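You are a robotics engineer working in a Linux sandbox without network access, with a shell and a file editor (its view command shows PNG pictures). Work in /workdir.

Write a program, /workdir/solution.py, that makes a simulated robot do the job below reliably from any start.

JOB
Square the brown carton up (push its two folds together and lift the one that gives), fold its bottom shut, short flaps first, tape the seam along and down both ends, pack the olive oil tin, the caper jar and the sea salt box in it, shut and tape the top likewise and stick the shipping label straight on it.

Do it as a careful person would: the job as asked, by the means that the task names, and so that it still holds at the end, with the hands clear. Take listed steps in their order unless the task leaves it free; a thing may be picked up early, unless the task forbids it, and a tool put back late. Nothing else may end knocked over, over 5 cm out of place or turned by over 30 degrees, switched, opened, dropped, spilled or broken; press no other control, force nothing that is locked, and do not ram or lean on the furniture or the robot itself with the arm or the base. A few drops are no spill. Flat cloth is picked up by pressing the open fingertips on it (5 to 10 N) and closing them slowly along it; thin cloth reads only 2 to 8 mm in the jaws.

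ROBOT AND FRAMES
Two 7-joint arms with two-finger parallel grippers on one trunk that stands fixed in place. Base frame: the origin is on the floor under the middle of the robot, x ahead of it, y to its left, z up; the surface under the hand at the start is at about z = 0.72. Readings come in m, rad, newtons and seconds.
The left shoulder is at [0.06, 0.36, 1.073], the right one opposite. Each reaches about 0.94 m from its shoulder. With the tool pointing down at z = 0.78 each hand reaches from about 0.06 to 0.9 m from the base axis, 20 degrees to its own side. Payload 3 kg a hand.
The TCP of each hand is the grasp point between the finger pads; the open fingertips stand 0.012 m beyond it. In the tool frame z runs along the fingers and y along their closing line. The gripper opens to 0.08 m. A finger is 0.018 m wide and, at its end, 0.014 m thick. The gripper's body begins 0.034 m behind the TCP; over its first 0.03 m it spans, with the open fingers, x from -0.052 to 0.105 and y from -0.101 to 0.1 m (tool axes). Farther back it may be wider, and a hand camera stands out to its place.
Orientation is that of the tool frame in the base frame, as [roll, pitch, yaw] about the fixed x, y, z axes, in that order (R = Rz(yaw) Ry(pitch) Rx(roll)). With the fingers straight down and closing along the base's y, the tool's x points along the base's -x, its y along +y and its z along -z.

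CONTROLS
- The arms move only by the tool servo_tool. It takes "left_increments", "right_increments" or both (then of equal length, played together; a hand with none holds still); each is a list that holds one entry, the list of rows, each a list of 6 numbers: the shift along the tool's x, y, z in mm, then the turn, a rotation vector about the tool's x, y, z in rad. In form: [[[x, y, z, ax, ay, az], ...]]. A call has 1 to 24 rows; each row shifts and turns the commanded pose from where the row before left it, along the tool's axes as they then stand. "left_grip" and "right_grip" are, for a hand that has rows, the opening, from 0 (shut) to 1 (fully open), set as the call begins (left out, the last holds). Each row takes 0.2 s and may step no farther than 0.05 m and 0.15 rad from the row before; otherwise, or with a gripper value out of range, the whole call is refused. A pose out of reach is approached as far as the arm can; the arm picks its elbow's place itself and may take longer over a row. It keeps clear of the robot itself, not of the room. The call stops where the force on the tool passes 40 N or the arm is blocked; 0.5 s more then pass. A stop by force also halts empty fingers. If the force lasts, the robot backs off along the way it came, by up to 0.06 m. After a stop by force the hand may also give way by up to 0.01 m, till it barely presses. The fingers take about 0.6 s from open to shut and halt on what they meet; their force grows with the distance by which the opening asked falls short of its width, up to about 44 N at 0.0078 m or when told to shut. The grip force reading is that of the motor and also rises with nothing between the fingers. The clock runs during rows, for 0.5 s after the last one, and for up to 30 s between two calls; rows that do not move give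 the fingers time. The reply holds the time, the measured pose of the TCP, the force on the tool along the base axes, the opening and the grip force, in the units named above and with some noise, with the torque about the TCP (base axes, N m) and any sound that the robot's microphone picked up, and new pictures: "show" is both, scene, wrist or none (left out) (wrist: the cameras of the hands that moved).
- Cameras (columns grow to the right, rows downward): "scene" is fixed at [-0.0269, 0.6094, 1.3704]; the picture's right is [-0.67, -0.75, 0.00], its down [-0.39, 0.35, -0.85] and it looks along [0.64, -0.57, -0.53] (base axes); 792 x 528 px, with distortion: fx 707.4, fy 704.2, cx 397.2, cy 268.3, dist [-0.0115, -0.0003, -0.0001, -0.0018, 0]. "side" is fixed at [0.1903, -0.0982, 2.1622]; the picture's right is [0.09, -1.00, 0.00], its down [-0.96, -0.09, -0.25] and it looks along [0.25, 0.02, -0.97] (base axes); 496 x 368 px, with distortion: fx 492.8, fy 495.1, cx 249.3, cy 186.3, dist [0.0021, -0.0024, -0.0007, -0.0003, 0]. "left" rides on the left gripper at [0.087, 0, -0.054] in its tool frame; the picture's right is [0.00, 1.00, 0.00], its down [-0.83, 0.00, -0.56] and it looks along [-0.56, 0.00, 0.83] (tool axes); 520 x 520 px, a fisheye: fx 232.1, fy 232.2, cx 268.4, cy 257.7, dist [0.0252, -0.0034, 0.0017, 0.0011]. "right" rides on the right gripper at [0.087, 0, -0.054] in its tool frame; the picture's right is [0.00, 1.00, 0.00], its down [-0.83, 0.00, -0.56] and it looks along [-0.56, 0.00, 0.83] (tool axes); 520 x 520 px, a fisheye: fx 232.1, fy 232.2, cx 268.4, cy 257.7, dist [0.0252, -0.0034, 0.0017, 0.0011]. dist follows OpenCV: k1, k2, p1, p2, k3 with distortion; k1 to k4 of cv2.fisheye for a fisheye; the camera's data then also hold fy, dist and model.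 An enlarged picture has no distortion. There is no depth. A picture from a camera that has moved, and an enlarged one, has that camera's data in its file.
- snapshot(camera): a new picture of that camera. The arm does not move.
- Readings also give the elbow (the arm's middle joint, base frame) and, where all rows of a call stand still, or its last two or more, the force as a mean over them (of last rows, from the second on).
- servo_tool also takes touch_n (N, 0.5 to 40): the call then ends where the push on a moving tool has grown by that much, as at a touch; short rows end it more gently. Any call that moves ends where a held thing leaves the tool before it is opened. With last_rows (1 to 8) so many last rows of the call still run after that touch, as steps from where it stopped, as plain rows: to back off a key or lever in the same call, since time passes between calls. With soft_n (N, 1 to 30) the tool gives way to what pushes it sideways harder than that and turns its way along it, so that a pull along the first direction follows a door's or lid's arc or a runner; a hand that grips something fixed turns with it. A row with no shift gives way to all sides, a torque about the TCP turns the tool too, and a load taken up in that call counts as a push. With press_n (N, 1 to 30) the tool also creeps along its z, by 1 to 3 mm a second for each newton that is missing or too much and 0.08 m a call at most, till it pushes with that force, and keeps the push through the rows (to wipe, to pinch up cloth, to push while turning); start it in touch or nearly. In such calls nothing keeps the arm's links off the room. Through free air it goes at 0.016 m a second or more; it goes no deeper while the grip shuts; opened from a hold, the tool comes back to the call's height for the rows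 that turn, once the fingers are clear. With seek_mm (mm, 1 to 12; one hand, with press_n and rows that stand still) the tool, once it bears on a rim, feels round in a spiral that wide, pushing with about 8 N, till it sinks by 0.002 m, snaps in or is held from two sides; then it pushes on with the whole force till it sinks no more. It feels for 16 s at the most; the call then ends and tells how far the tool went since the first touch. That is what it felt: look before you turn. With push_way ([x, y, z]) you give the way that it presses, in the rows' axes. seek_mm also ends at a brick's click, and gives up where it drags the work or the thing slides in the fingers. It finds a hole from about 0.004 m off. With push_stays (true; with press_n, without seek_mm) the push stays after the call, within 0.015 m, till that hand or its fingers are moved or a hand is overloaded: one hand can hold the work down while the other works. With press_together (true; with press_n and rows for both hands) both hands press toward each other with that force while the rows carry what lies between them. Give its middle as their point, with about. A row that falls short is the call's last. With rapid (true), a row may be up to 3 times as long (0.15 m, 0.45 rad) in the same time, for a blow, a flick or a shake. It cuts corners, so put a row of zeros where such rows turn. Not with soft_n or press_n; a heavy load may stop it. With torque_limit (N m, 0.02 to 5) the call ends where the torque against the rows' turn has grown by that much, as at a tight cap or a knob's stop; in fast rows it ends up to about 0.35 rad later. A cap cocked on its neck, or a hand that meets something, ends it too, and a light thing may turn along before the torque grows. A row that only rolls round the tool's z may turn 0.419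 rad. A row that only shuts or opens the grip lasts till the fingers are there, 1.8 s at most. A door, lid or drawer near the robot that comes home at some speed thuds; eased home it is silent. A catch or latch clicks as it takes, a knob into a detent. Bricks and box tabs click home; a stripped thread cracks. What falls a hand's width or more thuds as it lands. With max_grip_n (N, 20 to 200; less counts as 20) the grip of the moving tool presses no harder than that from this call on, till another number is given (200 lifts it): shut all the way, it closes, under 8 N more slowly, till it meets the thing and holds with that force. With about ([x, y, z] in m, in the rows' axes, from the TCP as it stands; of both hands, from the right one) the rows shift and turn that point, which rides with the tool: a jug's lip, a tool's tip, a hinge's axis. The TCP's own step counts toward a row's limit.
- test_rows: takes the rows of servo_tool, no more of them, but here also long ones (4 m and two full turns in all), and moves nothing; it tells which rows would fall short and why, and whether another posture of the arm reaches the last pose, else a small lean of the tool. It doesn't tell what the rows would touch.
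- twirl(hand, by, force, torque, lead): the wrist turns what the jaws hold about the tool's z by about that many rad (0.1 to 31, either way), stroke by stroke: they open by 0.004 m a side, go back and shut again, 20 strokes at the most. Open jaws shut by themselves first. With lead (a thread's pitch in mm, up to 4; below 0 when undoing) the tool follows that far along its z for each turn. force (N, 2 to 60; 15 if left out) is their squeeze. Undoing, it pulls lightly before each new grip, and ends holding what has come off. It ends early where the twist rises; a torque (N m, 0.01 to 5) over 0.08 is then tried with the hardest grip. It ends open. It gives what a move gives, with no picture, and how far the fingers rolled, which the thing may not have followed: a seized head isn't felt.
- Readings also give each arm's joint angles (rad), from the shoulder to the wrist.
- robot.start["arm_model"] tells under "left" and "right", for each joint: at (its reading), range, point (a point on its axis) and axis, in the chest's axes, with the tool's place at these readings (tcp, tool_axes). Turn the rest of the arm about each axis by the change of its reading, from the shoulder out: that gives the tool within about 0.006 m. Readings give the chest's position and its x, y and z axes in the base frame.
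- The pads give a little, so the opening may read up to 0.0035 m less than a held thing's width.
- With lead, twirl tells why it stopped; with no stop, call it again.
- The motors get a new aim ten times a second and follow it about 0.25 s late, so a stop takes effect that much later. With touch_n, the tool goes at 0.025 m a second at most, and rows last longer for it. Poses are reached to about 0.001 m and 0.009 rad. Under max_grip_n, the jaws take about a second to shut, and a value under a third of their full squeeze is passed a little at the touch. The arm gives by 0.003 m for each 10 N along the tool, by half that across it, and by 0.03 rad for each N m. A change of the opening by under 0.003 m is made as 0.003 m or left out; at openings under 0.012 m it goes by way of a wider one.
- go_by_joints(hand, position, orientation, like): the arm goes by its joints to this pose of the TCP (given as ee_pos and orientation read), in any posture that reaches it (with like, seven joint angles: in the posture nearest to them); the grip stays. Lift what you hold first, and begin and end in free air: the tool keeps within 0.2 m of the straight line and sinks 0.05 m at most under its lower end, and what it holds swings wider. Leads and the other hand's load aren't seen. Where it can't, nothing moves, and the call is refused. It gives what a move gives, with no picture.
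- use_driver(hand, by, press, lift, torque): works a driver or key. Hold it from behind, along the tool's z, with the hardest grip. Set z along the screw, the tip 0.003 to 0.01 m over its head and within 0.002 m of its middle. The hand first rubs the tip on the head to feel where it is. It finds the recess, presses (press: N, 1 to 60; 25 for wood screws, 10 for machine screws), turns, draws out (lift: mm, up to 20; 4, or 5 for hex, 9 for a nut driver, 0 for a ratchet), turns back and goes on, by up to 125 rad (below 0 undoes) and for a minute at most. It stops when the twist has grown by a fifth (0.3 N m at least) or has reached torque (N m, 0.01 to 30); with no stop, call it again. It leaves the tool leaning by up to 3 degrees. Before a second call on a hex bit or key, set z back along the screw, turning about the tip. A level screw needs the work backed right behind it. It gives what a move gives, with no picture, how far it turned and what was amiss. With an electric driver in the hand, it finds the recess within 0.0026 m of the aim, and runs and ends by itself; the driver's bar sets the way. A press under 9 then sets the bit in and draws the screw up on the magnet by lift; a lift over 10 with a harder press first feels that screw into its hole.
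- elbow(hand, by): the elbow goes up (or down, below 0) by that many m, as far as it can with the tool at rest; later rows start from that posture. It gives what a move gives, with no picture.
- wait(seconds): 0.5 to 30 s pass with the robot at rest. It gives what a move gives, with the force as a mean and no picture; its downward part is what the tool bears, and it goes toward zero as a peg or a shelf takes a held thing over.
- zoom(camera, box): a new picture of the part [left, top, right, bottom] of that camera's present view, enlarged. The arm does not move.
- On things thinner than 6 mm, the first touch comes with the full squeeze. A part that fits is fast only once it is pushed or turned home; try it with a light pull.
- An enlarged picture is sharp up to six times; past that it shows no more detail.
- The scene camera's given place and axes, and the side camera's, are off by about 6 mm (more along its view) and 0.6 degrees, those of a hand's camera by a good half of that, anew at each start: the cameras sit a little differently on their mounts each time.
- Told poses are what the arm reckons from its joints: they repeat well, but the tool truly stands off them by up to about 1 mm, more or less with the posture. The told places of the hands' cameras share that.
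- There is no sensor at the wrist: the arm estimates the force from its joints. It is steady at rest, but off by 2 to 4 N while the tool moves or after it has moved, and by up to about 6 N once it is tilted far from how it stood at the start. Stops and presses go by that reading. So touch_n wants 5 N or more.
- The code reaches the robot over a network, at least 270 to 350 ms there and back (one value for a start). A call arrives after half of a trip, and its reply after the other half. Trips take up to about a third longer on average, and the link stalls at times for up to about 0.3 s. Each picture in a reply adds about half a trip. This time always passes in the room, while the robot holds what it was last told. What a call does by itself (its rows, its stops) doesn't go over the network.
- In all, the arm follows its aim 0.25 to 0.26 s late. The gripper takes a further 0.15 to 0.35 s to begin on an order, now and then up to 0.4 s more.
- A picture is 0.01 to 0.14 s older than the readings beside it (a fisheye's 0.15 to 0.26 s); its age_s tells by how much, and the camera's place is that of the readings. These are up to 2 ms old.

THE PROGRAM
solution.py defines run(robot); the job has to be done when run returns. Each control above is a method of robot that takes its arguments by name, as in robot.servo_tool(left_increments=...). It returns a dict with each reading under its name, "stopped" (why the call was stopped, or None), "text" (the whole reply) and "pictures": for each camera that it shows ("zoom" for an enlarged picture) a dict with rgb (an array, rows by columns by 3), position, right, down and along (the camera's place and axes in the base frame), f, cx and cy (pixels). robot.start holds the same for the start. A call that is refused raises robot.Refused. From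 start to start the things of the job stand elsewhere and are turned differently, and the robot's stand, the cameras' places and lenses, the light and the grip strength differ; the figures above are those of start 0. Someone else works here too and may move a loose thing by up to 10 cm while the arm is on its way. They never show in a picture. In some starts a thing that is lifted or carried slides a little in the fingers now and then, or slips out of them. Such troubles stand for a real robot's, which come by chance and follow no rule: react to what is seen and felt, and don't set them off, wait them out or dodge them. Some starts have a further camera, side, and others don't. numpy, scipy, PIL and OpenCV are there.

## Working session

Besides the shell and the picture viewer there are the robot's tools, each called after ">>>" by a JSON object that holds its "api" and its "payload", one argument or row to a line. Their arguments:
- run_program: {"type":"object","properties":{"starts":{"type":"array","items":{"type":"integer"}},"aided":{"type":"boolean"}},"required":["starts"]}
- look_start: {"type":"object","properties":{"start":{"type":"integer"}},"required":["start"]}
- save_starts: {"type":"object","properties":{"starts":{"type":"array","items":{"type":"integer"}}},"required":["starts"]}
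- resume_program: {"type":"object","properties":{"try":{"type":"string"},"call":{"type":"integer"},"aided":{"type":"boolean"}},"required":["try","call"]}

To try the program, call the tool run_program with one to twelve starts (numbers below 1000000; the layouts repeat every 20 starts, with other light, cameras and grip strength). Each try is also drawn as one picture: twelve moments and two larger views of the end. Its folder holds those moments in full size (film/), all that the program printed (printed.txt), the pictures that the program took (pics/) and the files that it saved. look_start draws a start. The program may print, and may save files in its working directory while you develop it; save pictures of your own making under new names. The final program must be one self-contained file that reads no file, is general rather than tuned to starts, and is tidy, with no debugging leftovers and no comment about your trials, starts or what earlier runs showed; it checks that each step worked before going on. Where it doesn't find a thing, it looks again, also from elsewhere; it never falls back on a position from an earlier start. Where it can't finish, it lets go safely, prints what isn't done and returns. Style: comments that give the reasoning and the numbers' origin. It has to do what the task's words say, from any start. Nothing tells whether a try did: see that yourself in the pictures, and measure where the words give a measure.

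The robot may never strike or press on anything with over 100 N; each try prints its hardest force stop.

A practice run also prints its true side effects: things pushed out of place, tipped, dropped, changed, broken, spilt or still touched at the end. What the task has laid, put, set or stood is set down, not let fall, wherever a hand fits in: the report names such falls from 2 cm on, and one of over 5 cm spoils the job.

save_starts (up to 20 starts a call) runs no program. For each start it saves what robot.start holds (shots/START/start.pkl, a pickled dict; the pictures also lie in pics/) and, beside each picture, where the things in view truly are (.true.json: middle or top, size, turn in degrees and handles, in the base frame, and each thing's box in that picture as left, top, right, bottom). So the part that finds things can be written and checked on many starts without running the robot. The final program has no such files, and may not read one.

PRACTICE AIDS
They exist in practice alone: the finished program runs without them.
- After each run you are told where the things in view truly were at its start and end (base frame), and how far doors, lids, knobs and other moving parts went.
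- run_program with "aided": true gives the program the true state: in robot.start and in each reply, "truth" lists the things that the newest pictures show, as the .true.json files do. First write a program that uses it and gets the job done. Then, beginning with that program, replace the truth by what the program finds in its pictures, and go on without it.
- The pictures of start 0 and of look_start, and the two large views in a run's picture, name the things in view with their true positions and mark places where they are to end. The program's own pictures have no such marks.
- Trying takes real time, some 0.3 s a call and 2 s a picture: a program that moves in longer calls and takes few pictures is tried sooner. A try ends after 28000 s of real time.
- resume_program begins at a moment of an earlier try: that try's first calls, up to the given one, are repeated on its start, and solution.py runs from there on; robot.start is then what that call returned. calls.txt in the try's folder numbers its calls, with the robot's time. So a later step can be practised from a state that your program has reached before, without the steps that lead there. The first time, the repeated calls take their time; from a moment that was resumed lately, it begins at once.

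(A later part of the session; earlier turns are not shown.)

```bash
cd /workdir; for s in 11 12 15 8 4 14; do echo == $s; sed -n '/^\[8\]/,/^\[12\]/p' runs/074_start$s/log.txt | cut -c1-170 | head -32; done
```

```text
== 11
[8] opening the top #222 t508
  hover v224l (-0.2,0.2) 0.1 a0.92 b0.01
  #235 see (491,-281,32.1) d(-0,2) (-2,-0,-78,0,-72) a0.91 e(-1.1,-0.4,0.3)max1.5 dyaw0.1 kbf=90 ktf=-74 fbf=90 ftf=-78 lw=88
[9] packing the olive oil tin #235 t535
  find_good tin (412,51,41.0) e(-0.2,-1.9,-0.0)
  plan_pick (0, -14, 0)  0.0s
  refit v241l (412,54,42.6) e(1.8,0.8,1.6) a0.48 d3.5
  refit v243l (411,54,44.1) e(1.1,1.0,3.1) a0.31 d0.5
  #256 moved olive oil tin (415,56,740)->(515,-268,747) yaw31.0 tilt0
  #257 see (491,-282,32.2) d(0,-0) (-2,0,-79,0,-72) a0.90 e(-1.3,-0.3,0.3)max1.6 dyaw0.2 kbf=90 ktf=-74 fbf=90 ftf=-78 lw=88
[10] packing the caper jar #257 t582
  find_good jar (681,92,-45.0) e(1.8,-1.1,0.0)
  plan_pick (120, 16, 0)  0.0s
  refit v263l (680,93,-45.0) e(1.4,-1.8,0.0) a0.55 d2.4
  refit v265l (680,93,-45.0) e(1.3,-1.9,0.0) a0.90 d2.7
  #272 servo stopped in row 9 (left hand): the force on the tool changed by as much as was asked; the commanded pose now lies on the row's line, as far along as the tool 
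  #278 moved olive oil tin (515,-268,747)->(522,-264,747) yaw30.0 tilt3
  #278 moved caper jar (682,94,753)->(430,-317,753) yaw-61.0 tilt90
  #279 see (489,-283,32.2) d(-3,-2) (-2,0,-79,1,-72) a0.91 e(-1.2,-0.5,0.3)max1.6 dyaw0.2 kbf=90 ktf=-74 fbf=90 ftf=-78 lw=88
packing the caper jar: the caper jar is not in the carton
  TROUBLE2 #279 <lambda>:2116 pack:1667 
  #286 see (490,-284,32.1) d(1,-1) (-2,1,-3,0,-6) a0.42 e(-0.3,-1.3,0.3)max1.9 dyaw0.1 kbf=90 ktf=-74 fbf=90 ftf=-78 lw=88
  #286 see (513,-269,-57.0) d(9,-1) (1,4,-4,4,-6) a0.24 e(22.7,14.0,0.3)max61.5 dyaw1.0 kbf=90 ktf=-74 fbf=90 ftf=-78 lw=88
  #286 see (477,-278,15.3) d(-12,6) (2,1,-4,12,-13) a0.18 e(-12.9,5.0,0.3)max42.8 dyaw-16.7 kbf=90 ktf=-74 fbf=90 ftf=-78 lw=88
  #286 see (498,-278,122.3) d(9,5) (0,4,-17,4,2) a0.26 e(8.0,4.6,0.3)max44.0 dyaw0.3 kbf=90 ktf=-74 fbf=90 ftf=-78 lw=88
  #286 see (489,-283,32.2) d(-0,-0) (-2,0,-78,1,-72) a0.90 e(-1.2,-0.6,0.3)max1.7 dyaw0.2 kbf=90 ktf=-74 fbf=90 ftf=-78 lw=88
  #286 see (502,-276,-56.0) d(-2,-8) (2,4,-118,4,-81) a0.28 e(11.7,6.9,0.3)max48.4 dyaw2.0 kbf=90 ktf=-74 fbf=90 ftf=-78 lw=88
  #286 see (489,-283,32.2) d(-0,-0) (-2,0,-78,3,-72) a0.89 e(-1.3,-0.6,0.3)max1.8 dyaw0.2 kbf=90 ktf=-74 fbf=90 ftf=-78 lw=88
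  #286 see (454,-306,123.0) d(-20,-8) (1,4,-78,4,-67) a0.17 e(-36.3,-23.2,0.3)max77.6 dyaw1.0 kbf=90 ktf=-74 fbf=90 ftf=-78 lw=88
  #286 see (489,-284,32.1) d(1,-1) (-2,32,-3,27,-6) a0.21 e(-0.5,-1.2,0.3)max1.9 dyaw0.1 kbf=90 ktf=-74 fbf=90 ftf=-78 lw=88
  #286 see (513,-269,-56.4) d(9,-0) (1,61,-4,59,-5) a0.22 e(23.0,14.1,0.3)max61.8 dyaw1.6 kbf=90 ktf=-74 fbf=90 ftf=-78 lw=88
  #286 see (492,-302,54.6) d(3,-18) (-3,35,-9,58,13) a0.13 e(1.5,-18.8,0.3)max57.1 dyaw22.6 kbf=90 ktf=-74 fbf=90 ftf=-78 lw=88
== 12
[8] opening the top #225 t533
  hover v227l (0.4,0.2) 0.2 a0.90 b0.01
  #238 see (388,-67,54.7) d(-1,2) (-2,0,-77,1,-72) a0.85 e(-0.2,-0.4,0.3)max0.7 dyaw-0.3 kbf=90 ktf=-74 fbf=90 ftf=-77 lw=88 rbf=90
[9] packing the olive oil tin #238 t561
  find_good tin (298,182,79.9) e(1.0,1.3,179.9)
  plan_pick (0, -14, 0)  0.0s
  refit v244l (298,182,-100.2) e(1.3,1.3,-0.2) a0.48 d0.5
  refit v246l (299,183,-100.2) e(0.6,1.9,-0.2) a0.56 d1.3
  #261 moved olive oil tin (296,178,740)->(404,-47,747) yaw54.0 tilt0
  #262 see (387,-69,54.5) d(-0,-1) (-2,-0,-76,0,-72) a0.87 e(-0.3,-0.7,0.3)max1.0 dyaw-0.5 kbf=90 ktf=-74 fbf=90 ftf=-77 lw=88 rbf=90
[10] packing the caper jar #262 t620
  find_good jar (635,131,0.0) e(0.4,0.4,0.0)
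  plan_pick (75, 16, 0)  0.0s
  refit v268l (635,131,0.0) e(0.5,0.8,0.0) a0.73 d1.2
  refit v270l (635,131,0.0) e(0.4,1.4,0.0) a0.71 d1.0
  #277 servo stopped in row 8 (left hand): the force on the tool changed by as much as was asked; the commanded pose now lies on the row's line, as far along as the tool 
  #283 moved caper jar (635,132,753)->(341,-122,753) yaw142.0 tilt90
  #284 see (385,-72,54.8) d(-2,-4) (-2,-0,-77,1,-72) a0.87 e(-0.5,-0.6,0.3)max1.1 dyaw-0.2 kbf=90 ktf=-74 fbf=90 ftf=-77 lw=88 rbf=90
packing the caper jar: the caper jar is not in the carton
  TROUBLE1 #284 <lambda>:2116 pack:1667 
  #291 see (386,-74,55.6) d(1,-2) (-1,-0,-20,1,-7) a0.39 e(0.8,-2.1,0.3)max3.7 dyaw0.6 kbf=90 ktf=-74 fbf=90 ftf=-77 lw=88 rbf=90
  #291 see (389,-77,-34.4) d(3,-5) (1,11,3,2,7) a0.19 e(3.0,-5.1,0.3)max40.5 dyaw0.6 kbf=90 ktf=-74 fbf=90 ftf=-77 lw=88 rbf=90
  #291 see (385,-72,54.9) d(0,0) (-1,1,-19,1,-8) a0.43 e(-0.1,-0.5,0.3)max0.8 dyaw-0.1 kbf=90 ktf=-74 fbf=90 ftf=-77 lw=88 rbf=90
  #291 see (408,-48,145.5) d(8,9) (1,2,-13,11,0) a0.24 e(23.0,23.3,0.3)max67.4 dyaw0.5 kbf=90 ktf=-74 fbf=90 ftf=-77 lw=88 rbf=90
  #291 see (385,-72,54.8) d(-0,0) (-2,-0,-76,1,-72) a0.86 e(-0.6,-0.3,0.3)max1.0 dyaw-0.2 kbf=90 ktf=-74 fbf=90 ftf=-77 lw=88 rbf=90
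  #291 see (370,-103,-34.2) d(0,-15) (1,12,-77,2,-111) a0.23 e(-15.1,-31.0,0.3)max69.6 dyaw0.8 kbf=90 ktf=-74 fbf=90 ftf=-77 lw=88 rbf=90
  #291 see (385,-72,54.9) d(-0,0) (-1,-0,-76,1,-72) a0.86 e(-0.6,-0.3,0.3)max1.0 dyaw-0.1 kbf=90 ktf=-74 fbf=90 ftf=-77 lw=88 rbf=90
  #291 see (409,-47,146.0) d(9,10) (1,2,-73,11,-108) a0.21 e(23.9,24.7,0.3)max69.0 dyaw1.0 kbf=90 ktf=-74 fbf=90 ftf=-77 lw=88 rbf=90
  #291 see (385,-71,58.2) d(-0,2) (1,53,-18,54,-13) a0.25 e(-0.6,1.0,0.3)max7.0 dyaw3.2 kbf=90 ktf=-74 fbf=90 ftf=-77 lw=88 rbf=90
  #291 see (391,-76,-27.0) d(6,-4) (4,62,-1,52,-10) a0.13 e(5.7,-4.4,0.3)max43.2 dyaw8.0 kbf=90 ktf=-74 fbf=90 ftf=-77 lw=88 rbf=90
  #291 see (385,-71,57.6) d(0,1) (1,53,-19,54,-9) a0.24 e(-0.1,0.4,0.3)max5.2 dyaw2.6 kbf=90 ktf=-74 fbf=90 ftf=-77 lw=88 rbf=90
  #291 see (407,-51,146.2) d(7,6) (1,55,-10,62,-3) a0.24 e(21.3,20.8,0.3)max64.5 dyaw1.2 kbf=90 ktf=-74 fbf=90 ftf=-77 lw=88 rbf=90
== 15
[8] opening the top #258 t612
  hover v260l (0.3,-0.4) 0.1 a0.88 b0.01
  #271 see (501,-191,35.2) d(-0,2) (-3,-1,-77,0,-72) a0.86 e(1.3,0.6,0.3)max1.7 dyaw0.2 kbf=90 ktf=-73 fbf=90 ftf=-76 lw=87
[9] packing the olive oil tin #271 t639
  find_good tin (546,182,17.5) e(1.6,-1.5,177.5)
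  plan_pick (180, -14, 0)  0.0s
  refit v277l (546,179,199.8) e(2.7,0.7,-0.2) a0.52 d2.4
  refit v279l (545,179,200.0) e(3.8,0.4,0.0) a0.50 d1.1
  #292 moved olive oil tin (543,179,740)->(525,-175,747) yaw-146.0 tilt3
  #293 see (502,-189,34.6) d(2,2) (-3,-1,-77,0,-71) a0.87 e(1.4,0.4,0.3)max2.0 dyaw0.6 kbf=90 ktf=-73 fbf=90 ftf=-76 lw=87
[10] packing the caper jar #293 t688
  find_good jar (680,98,0.0) e(-1.0,-1.7,0.0)
  plan_pick (75, 16, 0)  0.0s
  refit v299l (680,98,0.0) e(-0.7,-1.0,0.0) a0.76 d3.8
  refit v301l (680,93,0.0) e(-1.8,3.6,0.0) a1.00 d4.6
  #308 servo stopped in row 12 (left hand): the force on the tool changed by as much as was asked; the commanded pose now lies on the row's line, as far along as the tool
  #314 moved caper jar (679,97,753)->(424,-201,753) yaw66.0 tilt90
  #315 see (499,-188,33.4) d(-3,1) (-3,-1,-76,0,-71) a0.88 e(1.2,0.3,0.3)max1.9 dyaw0.4 kbf=90 ktf=-73 fbf=90 ftf=-76 lw=87
packing the caper jar: the caper jar is not in the carton
  TROUBLE2 #315 <lambda>:2116 pack:1667 
  #322 see (499,-192,33.7) d(0,-3) (-2,-2,-7,2,-5) a0.39 e(1.7,-2.9,0.3)max4.8 dyaw0.7 kbf=90 ktf=-73 fbf=90 ftf=-76 lw=87
  #322 see (522,-173,-56.3) d(8,1) (0,4,-5,4,-5) a0.28 e(24.6,16.2,0.3)max64.6 dyaw0.7 kbf=90 ktf=-73 fbf=90 ftf=-76 lw=87
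  #322 see (512,-198,10.8) d(-2,5) (1,-2,7,8,2) a0.16 e(14.3,-9.3,0.3)max56.7 dyaw-22.2 kbf=90 ktf=-73 fbf=90 ftf=-76 lw=87
  #322 see (474,-204,124.7) d(-10,-1) (1,4,-3,4,-7) a0.27 e(-23.4,-15.4,0.3)max63.0 dyaw1.7 kbf=90 ktf=-73 fbf=90 ftf=-76 lw=87
  #322 see (499,-188,33.5) d(0,0) (-2,-1,-77,0,-71) a0.87 e(1.4,0.6,0.3)max2.1 dyaw0.5 kbf=90 ktf=-73 fbf=90 ftf=-76 lw=87
  #322 see (467,-209,-55.5) d(-2,-6) (1,4,-61,4,-78) a0.22 e(-31.2,-20.5,0.3)max72.3 dyaw1.5 kbf=90 ktf=-73 fbf=90 ftf=-76 lw=87
  #322 see (497,-189,33.3) d(-2,-1) (-1,-2,-76,2,-71) a0.73 e(-0.3,-0.6,0.3)max2.7 dyaw0.3 kbf=90 ktf=-73 fbf=90 ftf=-76 lw=87
  #322 see (477,-202,122.4) d(-7,1) (-1,4,-76,4,-77) a0.21 e(-20.7,-13.5,0.3)max59.7 dyaw-0.6 kbf=90 ktf=-73 fbf=90 ftf=-76 lw=87
  #322 see (499,-191,33.6) d(0,-3) (-2,29,-7,45,-5) a0.19 e(1.3,-2.6,0.3)max4.2 dyaw0.6 kbf=90 ktf=-73 fbf=90 ftf=-76 lw=87
  #322 see (522,-173,-56.2) d(8,1) (1,60,-5,60,-5) a0.28 e(24.5,16.2,0.3)max64.6 dyaw0.8 kbf=90 ktf=-73 fbf=90 ftf=-76 lw=87
  #322 see (523,-197,12.2) d(9,7) (3,44,6,62,4) a0.17 e(25.0,-8.1,0.3)max59.9 dyaw-20.8 kbf=90 ktf=-73 fbf=90 ftf=-76 lw=87
  #322 see (475,-204,124.0) d(-9,-0) (1,60,-3,62,-5) a0.27 e(-22.3,-14.8,0.3)max61.8 dyaw1.0 kbf=90 ktf=-73 fbf=90 ftf=-76 lw=87
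== 8
[8] opening the top #223 t546
  hover v225l (-0.6,0.6) 0.1 a0.93 b0.01
  #236 see (411,-92,49.9) d(-0,1) (-3,0,-77,3,-73) a0.90 e(-1.0,0.0,0.3)max1.4 dyaw-0.1 kbf=90 ktf=-74 fbf=90 ftf=-76 lbf=90 lw=87
[9] packing the olive oil tin #236 t574
  find_good tin (337,148,51.1) e(1.4,0.1,-179.9)
  plan_pick (0, -14, 0)  0.0s
  refit v242l (335,147,232.7) e(3.1,-0.8,1.7) a0.47 d2.7
  refit v244l None  a0.30 d1.2
packing the olive oil tin: the olive oil tin has been moved
  TROUBLE1 #244 <lambda>:2116 pack:1659 take:1604 
  #253 see (412,-93,50.9) d(2,-1) (-2,0,-10,3,-8) a0.42 e(0.7,-1.3,0.3)max3.2 dyaw0.9 kbf=90 ktf=-74 fbf=90 ftf=-76 lbf=90 lw=87
  #253 see (413,-94,-39.8) d(2,-2) (0,8,3,3,2) a0.18 e(1.4,-2.3,0.3)max37.4 dyaw0.2 kbf=90 ktf=-74 fbf=90 ftf=-76 lbf=90 lw=87
  #253 see (412,-93,51.1) d(2,-1) (-2,0,-9,3,-8) a0.42 e(0.7,-1.2,0.3)max3.4 dyaw1.1 kbf=90 ktf=-74 fbf=90 ftf=-76 lbf=90 lw=87
  #253 see (413,-94,140.2) d(2,-2) (0,3,2,8,3) a0.18 e(1.5,-2.2,0.3)max37.4 dyaw0.2 kbf=90 ktf=-74 fbf=90 ftf=-76 lbf=90 lw=87
  #253 see (411,-92,49.9) d(-0,-0) (-3,0,-76,3,-72) a0.87 e(-1.2,-0.1,0.3)max1.5 dyaw-0.1 kbf=90 ktf=-74 fbf=90 ftf=-76 lbf=90 lw=87
  #253 see (393,-118,-38.5) d(-3,-26) (2,8,-69,3,-77) a0.17 e(-18.5,-26.1,0.3)max66.8 dyaw1.5 kbf=90 ktf=-74 fbf=90 ftf=-76 lbf=90 lw=87
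  #253 see (411,-92,49.9) d(-0,-0) (-3,0,-76,3,-72) a0.87 e(-1.1,-0.1,0.3)max1.5 dyaw-0.1 kbf=90 ktf=-74 fbf=90 ftf=-76 lbf=90 lw=87
  #253 see (425,-63,141.6) d(-1,14) (2,13,-76,-1,-113) a0.22 e(13.3,29.1,0.3)max66.5 dyaw1.6 kbf=90 ktf=-74 fbf=90 ftf=-76 lbf=90 lw=87
  #253 see (411,-94,52.1) d(-0,-2) (-1,49,-10,53,-9) a0.23 e(-1.1,-1.9,0.3)max4.6 dyaw2.1 kbf=90 ktf=-74 fbf=90 ftf=-76 lbf=90 lw=87
  #253 see (416,-91,-37.4) d(5,1) (2,59,-13,57,-11) a0.16 e(4.5,0.9,0.3)max38.9 dyaw2.6 kbf=90 ktf=-74 fbf=90 ftf=-76 lbf=90 lw=87
  #253 see (410,-94,52.6) d(-1,-2) (-0,49,-10,53,-9) a0.24 e(-1.6,-1.7,0.3)max5.2 dyaw2.6 kbf=90 ktf=-74 fbf=90 ftf=-76 lbf=90 lw=87
  #253 see (416,-91,142.3) d(5,1) (2,57,-7,60,-13) a0.16 e(4.4,1.0,0.3)max38.9 dyaw2.3 kbf=90 ktf=-74 fbf=90 ftf=-76 lbf=90 lw=87
  #253 see (410,-93,53.0) d(-1,-1) (-0,43,40,44,38) a0.16 e(-1.9,-0.8,0.3)max6.4 dyaw3.0 kbf=90 ktf=-74 fbf=90 ftf=-76 lbf=90 lw=87
  #253 see (387,-125,-37.5) d(-8,-18) (2,59,8,57,31) a0.19 e(-24.4,-32.6,0.3)max75.5 dyaw2.5 kbf=90 ktf=-74 fbf=90 ftf=-76 lbf=90 lw=87
  #253 see (411,-90,53.8) d(1,2) (-1,43,39,44,37) a0.17 e(-0.4,2.4,0.3)max8.7 dyaw3.8 kbf=90 ktf=-74 fbf=90 ftf=-76 lbf=90 lw=87
  #253 see (432,-65,138.8) d(6,12) (2,60,8,56,30) a0.14 e(19.8,27.0,0.3)max69.0 dyaw-1.2 kbf=90 ktf=-74 fbf=90 ftf=-76 lbf=90 lw=87
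  #253 see (412,-94,50.2) d(1,-2) (-1,90,90,90,90) a0.13 e(-0.0,-2.1,0.3)max3.5 dyaw0.2 kbf=90 ktf=-74 fbf=90 ftf=-76 lbf=90 lw=87
  #253 see (388,-126,-34.1) d(-8,-19) (2,90,90,90,90) a0.14 e(-23.6,-33.9,0.3)max76.2 dyaw5.9 kbf=90 ktf=-74 fbf=90 ftf=-76 lbf=90 lw=87
  #253 see (411,-94,51.9) d(0,-2) (-0,90,90,90,90) a0.12 e(-0.6,-2.1,0.3)max4.8 dyaw1.9 kbf=90 ktf=-74 fbf=90 ftf=-76 lbf=90 lw=87
  #253 see (407,-91,135.9) d(-4,1) (1,90,90,90,90) a0.06 e(-4.6,0.8,0.3)max39.7 dyaw-4.1 kbf=90 ktf=-74 fbf=90 ftf=-76 lbf=90 lw=87
  #257 see (411,-92,49.8) d(0,0) (-3,0,-76,3,-72) a0.87 e(-0.8,-0.1,0.3)max1.2 dyaw-0.2 kbf=90 ktf=-74 fbf=90 ftf=-76 lbf=90 lw=87
  find_good tin (337,149,50.9) e(1.0,-0.2,179.9)
== 4
[8] opening the top #202 t489
  hover v204l (-0.3,0.1) -0.1 a0.90 b0.01
  #215 see (441,-144,45.9) d(-2,1) (-1,0,-76,4,-72) a0.81 e(-0.3,0.6,0.3)max1.6 dyaw-0.1 kbf=90 ktf=-74 fbf=90 ftf=-76 lw=89
[9] packing the olive oil tin #215 t516
  find_good tin (425,146,0.8) e(1.9,-2.9,178.8)
  plan_pick (0, -14, 0)  0.0s
  refit v221l (424,145,181.1) e(2.1,-2.2,-0.9) a0.50 d0.8
  refit v223l (427,146,181.4) e(-0.4,-2.9,-0.6) a0.53 d2.6
  #231 servo stopped in row 3 (left hand): the force on the tool changed by as much as was asked; the commanded pose now lies on the row's line, as far along as the tool 
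  #237 moved olive oil tin (421,143,740)->(406,-179,747) yaw46.0 tilt0
  #238 see (435,-154,44.0) d(-5,-10) (-1,0,-76,5,-72) a0.82 e(-0.0,0.6,0.3)max1.1 dyaw0.0 kbf=90 ktf=-74 fbf=90 ftf=-76 lw=89
[10] packing the caper jar #238 t564
  find_good jar (358,235,0.0) e(-0.1,0.7,0.0)
  plan_pick (75, 16, 0)  0.0s
  refit v244l (357,236,0.0) e(0.5,0.4,0.0) a0.61 d1.6
  #246 moved caper jar (358,236,753)->(379,187,753) yaw140.0 tilt0
  refit v246l None  a0.00 d0.5
packing the caper jar: the caper jar has been moved
  TROUBLE1 #246 <lambda>:2116 pack:1659 take:1604 
  #255 see (436,-156,44.5) d(1,-2) (-1,-0,-8,2,-6) a0.37 e(0.9,-1.2,0.3)max1.9 dyaw0.5 kbf=90 ktf=-74 fbf=90 ftf=-76 lw=89
  #255 see (421,-172,-46.8) d(0,-3) (-1,8,-1,3,4) a0.20 e(-14.7,-17.8,0.3)max58.1 dyaw-0.8 kbf=90 ktf=-74 fbf=90 ftf=-76 lw=89
  #255 see (442,-175,55.3) d(7,-6) (3,-9,-13,11,0) a0.22 e(6.5,-20.1,0.3)max39.9 dyaw11.3 kbf=90 ktf=-74 fbf=90 ftf=-76 lw=89
  #255 see (439,-154,134.9) d(4,-0) (1,3,-16,8,1) a0.21 e(4.2,0.4,0.3)max38.1 dyaw0.9 kbf=90 ktf=-74 fbf=90 ftf=-76 lw=89
  #255 see (435,-154,44.0) d(0,-0) (-1,0,-76,4,-72) a0.82 e(-0.0,0.6,0.3)max1.0 dyaw0.0 kbf=90 ktf=-74 fbf=90 ftf=-76 lw=89
  #255 see (416,-177,-45.2) d(-4,-8) (1,8,-77,3,-77) a0.18 e(-19.5,-22.6,0.3)max64.9 dyaw0.8 kbf=90 ktf=-74 fbf=90 ftf=-76 lw=89
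  #255 see (435,-154,44.0) d(15,-0) (-1,0,-76,5,-72) a0.82 e(-0.1,0.6,0.3)max1.1 dyaw0.0 kbf=90 ktf=-74 fbf=90 ftf=-76 lw=89
  #255 see (458,-136,134.1) d(8,3) (0,3,-49,8,-142) a0.17 e(22.5,18.4,0.3)max63.7 dyaw0.1 kbf=90 ktf=-74 fbf=90 ftf=-76 lw=89
  #255 see (439,-152,44.0) d(4,2) (1,45,-8,33,-7) a0.20 e(3.6,2.5,0.3)max6.9 dyaw0.0 kbf=90 ktf=-74 fbf=90 ftf=-76 lw=89
  #255 see (456,-138,-44.9) d(6,1) (1,61,-6,57,-22) a0.21 e(20.8,16.7,0.3)max61.4 dyaw1.1 kbf=90 ktf=-74 fbf=90 ftf=-76 lw=89
  #255 see (443,-177,55.4) d(8,-8) (1,38,-22,48,3) a0.15 e(8.1,-22.0,0.3)max42.7 dyaw11.4 kbf=90 ktf=-74 fbf=90 ftf=-76 lw=89
  #255 see (456,-138,135.1) d(6,1) (1,57,-23,61,-6) a0.21 e(20.8,16.7,0.3)max61.3 dyaw1.1 kbf=90 ktf=-74 fbf=90 ftf=-76 lw=89
  #255 see (442,-156,44.0) d(7,-3) (0,44,21,65,43) a0.19 e(6.8,-2.0,0.3)max8.5 dyaw0.0 kbf=90 ktf=-74 fbf=90 ftf=-76 lw=89
== 14
[8] opening the top #203 t489
  hover v205l (0.0,-0.1) 0.1 a0.93 b0.01
  #216 see (497,-220,34.6) d(-1,2) (-2,3,-77,0,-71) a0.85 e(-1.3,-0.0,0.3)max1.7 dyaw0.6 ktf=-74 fbf=90 ftf=-77 lw=88
[9] packing the olive oil tin #216 t516
  find_good tin (380,142,-68.4) e(-0.3,-3.5,0.6)
  plan_pick (180, -14, 0) ['caper jar'] 0.0s
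  plan_pick (180, -14, 0) ['caper jar'] 0.0s
  find_good jar (310,-2,-90.0) e(0.1,1.1,0.0)
  plan_pick (345, 0, 0)  0.0s
  plan_parking (295,-31,90.0)  3.5s
  refit v226l (310,-2,90.0) e(0.4,1.4,0.0) a0.65 d0.6
  refit v228l (310,-2,90.0) e(0.2,1.5,0.0) a0.81 d0.4
  #241 moved caper jar (311,-1,753)->(296,-30,753) yaw151.0 tilt0
  find_good tin (380,142,-68.8) e(-0.2,-3.3,0.2)
  plan_pick (180, -14, 0)  0.0s
  refit v244l (381,142,-68.8) e(0.5,-2.2,0.2) a0.54 d1.4
  refit v246l (381,140,-68.8) e(2.2,-2.7,0.2) a0.48 d2.0
  #260 moved olive oil tin (385,138,740)->(517,-205,747) yaw-146.0 tilt3
  #261 see (496,-221,34.4) d(-1,-1) (-2,3,-77,1,-71) a0.85 e(-1.3,-0.2,0.3)max1.7 dyaw0.4 ktf=-74 fbf=90 ftf=-77 lw=88
[10] packing the caper jar #261 t606
  find_good jar (295,-30,-90.0) e(0.8,0.7,0.0)
  plan_pick (345, 16, 0)  0.0s
  refit v267l (295,-31,90.0) e(0.8,1.3,0.0) a0.63 d0.8
  #269 moved caper jar (296,-30,753)->(311,-128,753) yaw156.0 tilt0
  refit v269l None  a0.00 d0.0
packing the caper jar: the caper jar has been moved
  TROUBLE1 #269 <lambda>:2116 pack:1659 take:1604 
  #278 see (496,-221,34.8) d(1,-0) (-1,1,-4,0,-6) a0.41 e(-0.8,-0.3,0.3)max1.4 dyaw0.8 ktf=-74 fbf=90 ftf=-77 lw=88
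  #278 see (519,-202,-54.7) d(8,4) (1,2,0,6,-15) a0.28 e(21.9,18.5,0.3)max63.7 dyaw1.3 ktf=-74 fbf=90 ftf=-77 lw=88
  #278 see (495,-220,35.3) d(-1,1) (-1,3,-2,4,-8) a0.39 e(-2.3,0.4,0.3)max3.3 dyaw1.3 ktf=-74 fbf=90 ftf=-77 lw=88
  #278 see (502,-214,126.0) d(6,7) (2,6,-16,2,0) a0.28 e(5.1,6.6,0.3)max43.2 dyaw2.0 ktf=-74 fbf=90 ftf=-77 lw=88
  #278 see (496,-221,34.4) d(0,0) (-2,0,-77,1,-71) a0.86 e(-1.2,-0.1,0.3)max1.6 dyaw0.4 ktf=-74 fbf=90 ftf=-77 lw=88
```

```bash
cd /workdir; cat dev/src/d_poses.py | sed -n 1,120p; cat dev/M dev/B
```

```text
# ---------------------------------------------------------------- how the hands meet the carton
# A standing carton is given as a Place: the middle of its rim (the upper hinges
# of the long flaps), x along the seam. s is +1 or -1 for the wall at +y or -y
# (long flaps) or at +x or -x (short flaps). A flap's bend counts inward.

def touching(turn, point, normal, opening=0.0, toward=None):
    """The pose whose fingertips just meet the plane through point; with toward, only the finger on that side."""
    tips = np.array([(x, s * (opening / 2 + y), TIP) for s in (1, -1) for x in (-0.009, 0.009) for y in (0, 0.014)])
    if toward is not None:
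        tips = tips[tips[:, 1] * (turn[:, 1] @ toward) > 0]
    tips = tips @ turn.T
    middle = tips.mean(0)
    return point - middle + normal * (middle @ normal - (tips @ normal).min()), turn


def leaning(place, s, lean):
    """Fingers down, closing along the place's x, leaning out toward s * y, the camera on that side too."""
    return place.axes @ rot(X, -s * lean) @ frame(-Z, s * Y)


def long_flap(box, s, bend):
    """The hinge of a long flap, its outer normal and its direction."""
    turn = box.axes @ rot(X, s * bend)
    return box.at(0, s * HALF_W), turn @ (s * Y), turn @ Z


def short_flap(box, s, bend, aside):
    turn = box.axes @ rot(Y, -s * bend)
    return box.at(s * HALF_L, aside, -SHORT_DROP), turn @ (s * X), turn @ Z


def vantage(point, azimuth, out=0.12, up=0.236, lean=18):
    """A hand whose camera looks at the point from that side, over its own fingers."""
    place = Place(*point[:2], azimuth, point[2])
    return place.at(out, 0, up), place.axes @ rot(Y, lean) @ frame(-Z, X)


def sliding(flat, s, stance, z=0.0):
    """An open hand on the flat carton; 2.5 mm into its surface, which is higher on the right, make 6 N."""
    ahead, aside, *swings = stance
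    point = flat.at(ahead * (s < 0), s * 0.115 - HALF_W + aside, TIP + (0.007 if s > 0 else 0.01) + z)
    return point, rot(Z, swings[s < 0]) @ leaning(flat, s, 0)


# While the carton rises both hands drift to the right by this much, which keeps the left one off the goods.
SQUARE_DRIFT = 0.07


def drift(rise):
    return np.interp(rise, [8, 40], [0, SQUARE_DRIFT])


def at_fold(flat, s, lean, y, z):
    """The inner corners of the fingertips at a fold of the lying carton."""
    turn = leaning(flat, s, lean)
    return flat.at(0, y, z) - turn @ vec(-0.009, 0, TIP), turn


def squaring(flat, rise, slack=0.0):
    """Both hands' poses when the short walls have risen by this much.

    Past 60 degrees the left wall would meet the hand's body, so from 56 on the
    left hand lifts its fold and the carton rocks over its right bottom edge. That
    hand leans only once the drift is over, for the lean brings its tips down to
    the table. The arms give 0.5 mm a newton: 11 mm of squeeze is the 20 N that
    let the right fingers lift their fold at first.
    """
    wall = math.radians(np.interp(rise, [0, 56, 72], [0, 56, 62]))
    rock = math.radians(rise) - wall
    squeeze = np.interp(rise, [8, 14, 25, 60, 90, 125], [0.011, 0.006, 0.003, 0.002, 0.002, 0.001]) - slack
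    corner = -HALF_L - drift(rise)
    left = at_fold(flat, 1, np.interp(rise, [42, 56, 66], [0, 9, 14]),
                   corner + 2 * HALF_L * math.cos(rock) + 0.003 * math.sin(math.radians(rise)) - squeeze,
                   (2 * HALF_L - 0.003) * math.sin(rock) + 0.0037)
    right = at_fold(flat, -1, np.interp(rise, [20, 60], [8, 0]),
                    corner - 2 * HALF_W * math.cos(wall) - 0.004 * math.sin(math.radians(min(rise, 90))) + squeeze,
                    (2 * HALF_W - 0.005) * math.sin(wall) + 0.004)
    return left, right


SWINGS = (-20, -28, -12, -35, -5)           # beyond these the hand's body would meet the flap


def level_pinch(place, point, swing):
    """The left hand level, its jaws one above the other and its camera on the left, at a level flap."""
    return point, place.axes @ rot(Z, swing) @ frame(X, Y)


def upright_pinch(box, s):
    return box.at(0, s * (HALF_W + BOARD / 2), FLAP - 0.018), box.axes @ down(180)


def short_push(box, s, bend, away=0.0):
    """The inner finger of an open hand on the outside of a short flap.

    It stands 10 mm toward the corner that is too wide, so that the flap, as it
    comes down between the long walls, wedges the carton square.
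    """
    hinge, normal, way = short_flap(box, s, bend, s * 0.01)
    reach = np.interp(bend, [90, 120, 150], [0.055, 0.05, 0.044])
    turn = box.axes @ rot(Y, s * 25) @ frame(-Z, -s * Y)
    return touching(turn, hinge + normal * (BOARD + away) + way * reach, normal, OPEN, -s * box.x)


def short_press(box, s, bend, lift=0.0):
    """The shut fingers' end on the top edge of a short flap; near its shut position on its face."""
    hinge, normal, way = short_flap(box, s, bend, 0.02)
    lean = np.interp(bend, [0, 25, 60, 90], [20, 30, 25, 15])
    turn = box.axes @ rot(Y, s * lean) @ frame(-Z, Y)
    if bend + lean < 85:
        position = hinge + normal * BOARD + way * (FLAP - SHORT_DROP) - turn[:, 2] * TIP
    else:
        position = touching(turn, hinge + normal * BOARD + way * np.interp(bend, [60, 80], [0.06, 0.052]), normal)[0]
    return position + Z * (lift - np.interp(bend, [15, 40, 70], [0.003, 0.002, 0.001])), turn


def long_press(box, s, bend, lift=0.0):
    """The fingers' ends on a long flap.

#!/usr/bin/env python3
"""M cols width names... : montage of pictures of the last run -> /tmp/a.jpg"""
import sys,glob,cv2,numpy as np,os,re
ds=sorted(glob.glob('/workdir/runs/*'),key=lambda d:int(os.path.basename(d).split('_')[0]))
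d=ds[-1]; a=sys.argv[1:]
if a[0].startswith('@'): r,_,k=a[0][1:].partition('_'); d=[x for x in ds if int(os.path.basename(x).split('_')[0])==int(r) and (not k or x.endswith('start'+k))][0]; a=a[1:]
n,w=int(a[0]),int(a[1]); fs=[]
for p in a[2:]: fs+=sorted(glob.glob(os.path.join(d,p+'.png')))
ims=[]
for f in fs:
    i=cv2.imread(f); i=cv2.resize(i,(w,int(w*i.shape[0]/i.shape[1])),interpolation=cv2.INTER_AREA)
    cv2.putText(i,os.path.basename(f)[:-4],(4,16),0,0.5,(0,255,255),1,cv2.LINE_AA); ims.append(i)
rows=[]
for k in range(0,len(ims),n):
    r=ims[k:k+n]; h=max(i.shape[0] for i in r)
    r=np.hstack([np.pad(i,((0,h-i.shape[0]),(0,0),(0,0))) for i in r]); rows.append(np.pad(r,((0,0),(0,n*w-r.shape[1]),(0,0))))
cv2.imwrite('/tmp/a.jpg',np.vstack(rows),[1,90])
#!/usr/bin/env python3
"""B [run_dir_prefix stage] [last=N] [extra.py]: build the debug solution.py (optionally resuming at a stage)"""
import sys,glob,pickle,base64,zlib,os
src=''.join(open(f).read() for f in sorted(glob.glob('/workdir/dev/src/[a-fz]_*.py')))
a=[x for x in sys.argv[1:] if not x.startswith('last=') and not x.endswith('.py')]
for x in sys.argv[1:]:
    if x.startswith('last='): src+=f'\nLAST={x[5:]}\n'
    if x.endswith('.py'): src+='\n'+open('/workdir/dev/'+x).read()
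if a:
    d=glob.glob(f'/workdir/runs/{a[0]}*')[0]; raw=open(f'{d}/state{a[1]}.pkl','rb').read()
    src+=f'\nRESUME={base64.b64encode(zlib.compress(raw))!r}\n'; print('resume',os.path.basename(d),'call',pickle.loads(raw)['n'])
compile(src,'s','exec'); open('/workdir/solution.py','w').write(src)
```

```bash
cd /workdir; for s in 11 12 15 4; do ls runs/074_start$s/v2[3-9]*.png runs/074_start$s/v31*.png 2>/dev/null | xargs -n1 basename | tr '\n' ' '; echo; done; python3 - <<'E'
import cv2,numpy as np
L=[('11','v256l'),('11','v278l'),('12','v261l'),('12','v283l'),('15','v292l'),('15','v314l'),('4','v237l'),('4','v280l')]
ims=[]
for s,n in L:
    i=cv2.imread(f'/workdir/runs/074_start{s}/{n}.png')[110:390,130:410]; i=cv2.resize(i,(400,400),interpolation=cv2.INTER_CUBIC); cv2.putText(i,s+n,(4,16),0,0.6,(0,255,255),2); ims.append(i)
cv2.imwrite('/tmp/a.jpg',np.vstack([np.hstack(ims[:4]),np.hstack(ims[4:])]))
E
grep -E '^(26[5-9]|27[0-6]) ' runs/074_start11/q.txt | cut -c1-100; grep -E '^(22[4-9]|23[0-4]) ' runs/074_start4/q.txt | cut -c1-100
```

```text
v234l.png v235r.png v238l.png v241l.png v243l.png v256l.png v257r.png v260l.png v263l.png v265l.png v278l.png v279r.png v285l.png v286r.png v289l.png v290r.png v293l.png v296l.png v298l.png v311l.png v312r.png v315l.png v318l.png 
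v237l.png v238r.png v241l.png v244l.png v246l.png v261l.png v262r.png v265l.png v268l.png v270l.png v283l.png v284r.png v290l.png v291r.png v294l.png v295r.png v298l.png v312l.png v313r.png v316l.png v317r.png 
v230l.png v245l.png v257l.png v258r.png v260l.png v261r.png v270l.png v271r.png v274l.png v277l.png v279l.png v292l.png v293r.png v296l.png v299l.png v314l.png v315r.png 
v237l.png v238r.png v241l.png v244l.png v246l.png v254l.png v255r.png v258l.png v259r.png v262l.png v265l.png v267l.png v280l.png v281r.png v284l.png v287l.png v289l.png v316l.png v317r.png 
266 600 servo L(681,96,782) F(-0,1,0) o73.7 q(0.1,0.8,0.3,1.7,0.1,0.6,-1.6) R(450,-650,1100) F(0,-0,
267 602 servo L(681,96,782) F(-1,1,0) o49.1 q(0.1,0.8,0.3,1.7,0.1,0.6,-1.6) R(450,-650,1100) F(0,-0,
268 604 servo L(680,95,813) F(-0,1,-4) o49.1 q(0.1,0.7,0.3,1.7,0.1,0.7,-1.6) R(450,-650,1100) F(0,-0
269 606 servo L(681,96,980) F(0,1,-2) o49.1 q(0.1,0.5,0.3,1.7,0.2,1.0,-1.6) R(450,-650,1100) F(0,0,-
270 610 servo L(448,-309,982) F(-1,1,-2) o49.1 q(0.7,0.9,0.5,1.0,-0.1,1.3,-1.5) R(450,-650,1100) F(-
271 613 servo L(448,-310,851) F(-0,0,-2) o49.1 q(0.7,1.1,0.5,1.1,-0.1,1.1,-1.6) R(450,-650,1100) F(-
272 615 servo L(442,-314,829) F(0,1,-2) o49.1 q(0.7,1.1,0.5,1.1,-0.2,1.0,-1.6) R(450,-650,1100) F(-1
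273 617 servo L(443,-313,828) F(-0,2,-0) o59.3 q(0.7,1.1,0.5,1.1,-0.2,1.0,-1.6) R(450,-650,1100) F(-
274 619 servo L(451,-308,866) F(-1,1,0) o59.3 q(0.7,1.0,0.5,1.1,-0.1,1.1,-1.6) R(450,-650,1100) F(-0
275 621 servo L(440,-287,1099) F(-0,1,-2) o59.3 q(0.7,0.8,0.5,1.0,-0.1,1.5,-1.5) R(450,-651,1100) F(
276 624 go_by L(423,-183,1125) F(-1,1,-0) o59.3 q(0.9,0.1,0.0,1.9,-0.0,0.8,0.0) R(450,-650,1100) F(-
224 533 servo L(479,146,756) F(0,-0,-1) o74.4 q(-0.2,0.6,0.6,2.3,-0.4,0.6,0.7) R(451,-650,1100) F(0,
225 536 servo L(479,146,756) F(0,-1,-1) o54.0 q(-0.2,0.6,0.6,2.3,-0.4,0.6,0.7) R(451,-650,1100) F(0,
226 537 servo L(478,146,786) F(1,-0,-4) o54.0 q(-0.3,0.5,0.7,2.3,-0.4,0.7,0.7) R(451,-650,1100) F(0,
227 539 servo L(478,146,979) F(-0,0,-4) o54.0 q(-0.5,0.0,0.9,2.3,0.1,1.1,0.4) R(451,-649,1100) F(0,-
228 545 servo L(447,-37,980) F(1,-0,-4) o54.0 q(-0.3,0.3,1.1,2.1,-0.3,1.0,-0.4) R(451,-649,1100) F(0
229 549 servo L(426,-160,980) F(-2,1,-4) o54.0 q(0.0,0.6,1.1,1.8,-0.6,1.1,-1.0) R(451,-650,1100) F(-
230 552 servo L(427,-159,845) F(-2,-1,-1) o54.0 q(0.2,0.8,0.9,1.8,-0.8,0.9,-0.9) R(451,-650,1100) F(
231 553 servo L(426,-160,843) F(-1,-2,-4) o54.0 q(0.2,0.8,0.9,1.8,-0.8,0.9,-0.9) R(451,-650,1100) F(
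232 555 servo L(427,-159,844) F(1,-2,-2) o61.0 q(0.2,0.8,0.9,1.8,-0.8,0.9,-0.9) R(451,-650,1100) F(-
233 557 servo L(426,-159,884) F(0,-0,-2) o61.0 q(0.1,0.8,0.9,1.8,-0.8,0.9,-0.9) R(451,-649,1100) F(-
234 559 servo L(426,-159,1101) F(0,0,-2) o61.0 q(-0.0,0.5,1.2,1.6,-0.5,1.3,-1.1) R(451,-650,1100) F(
```

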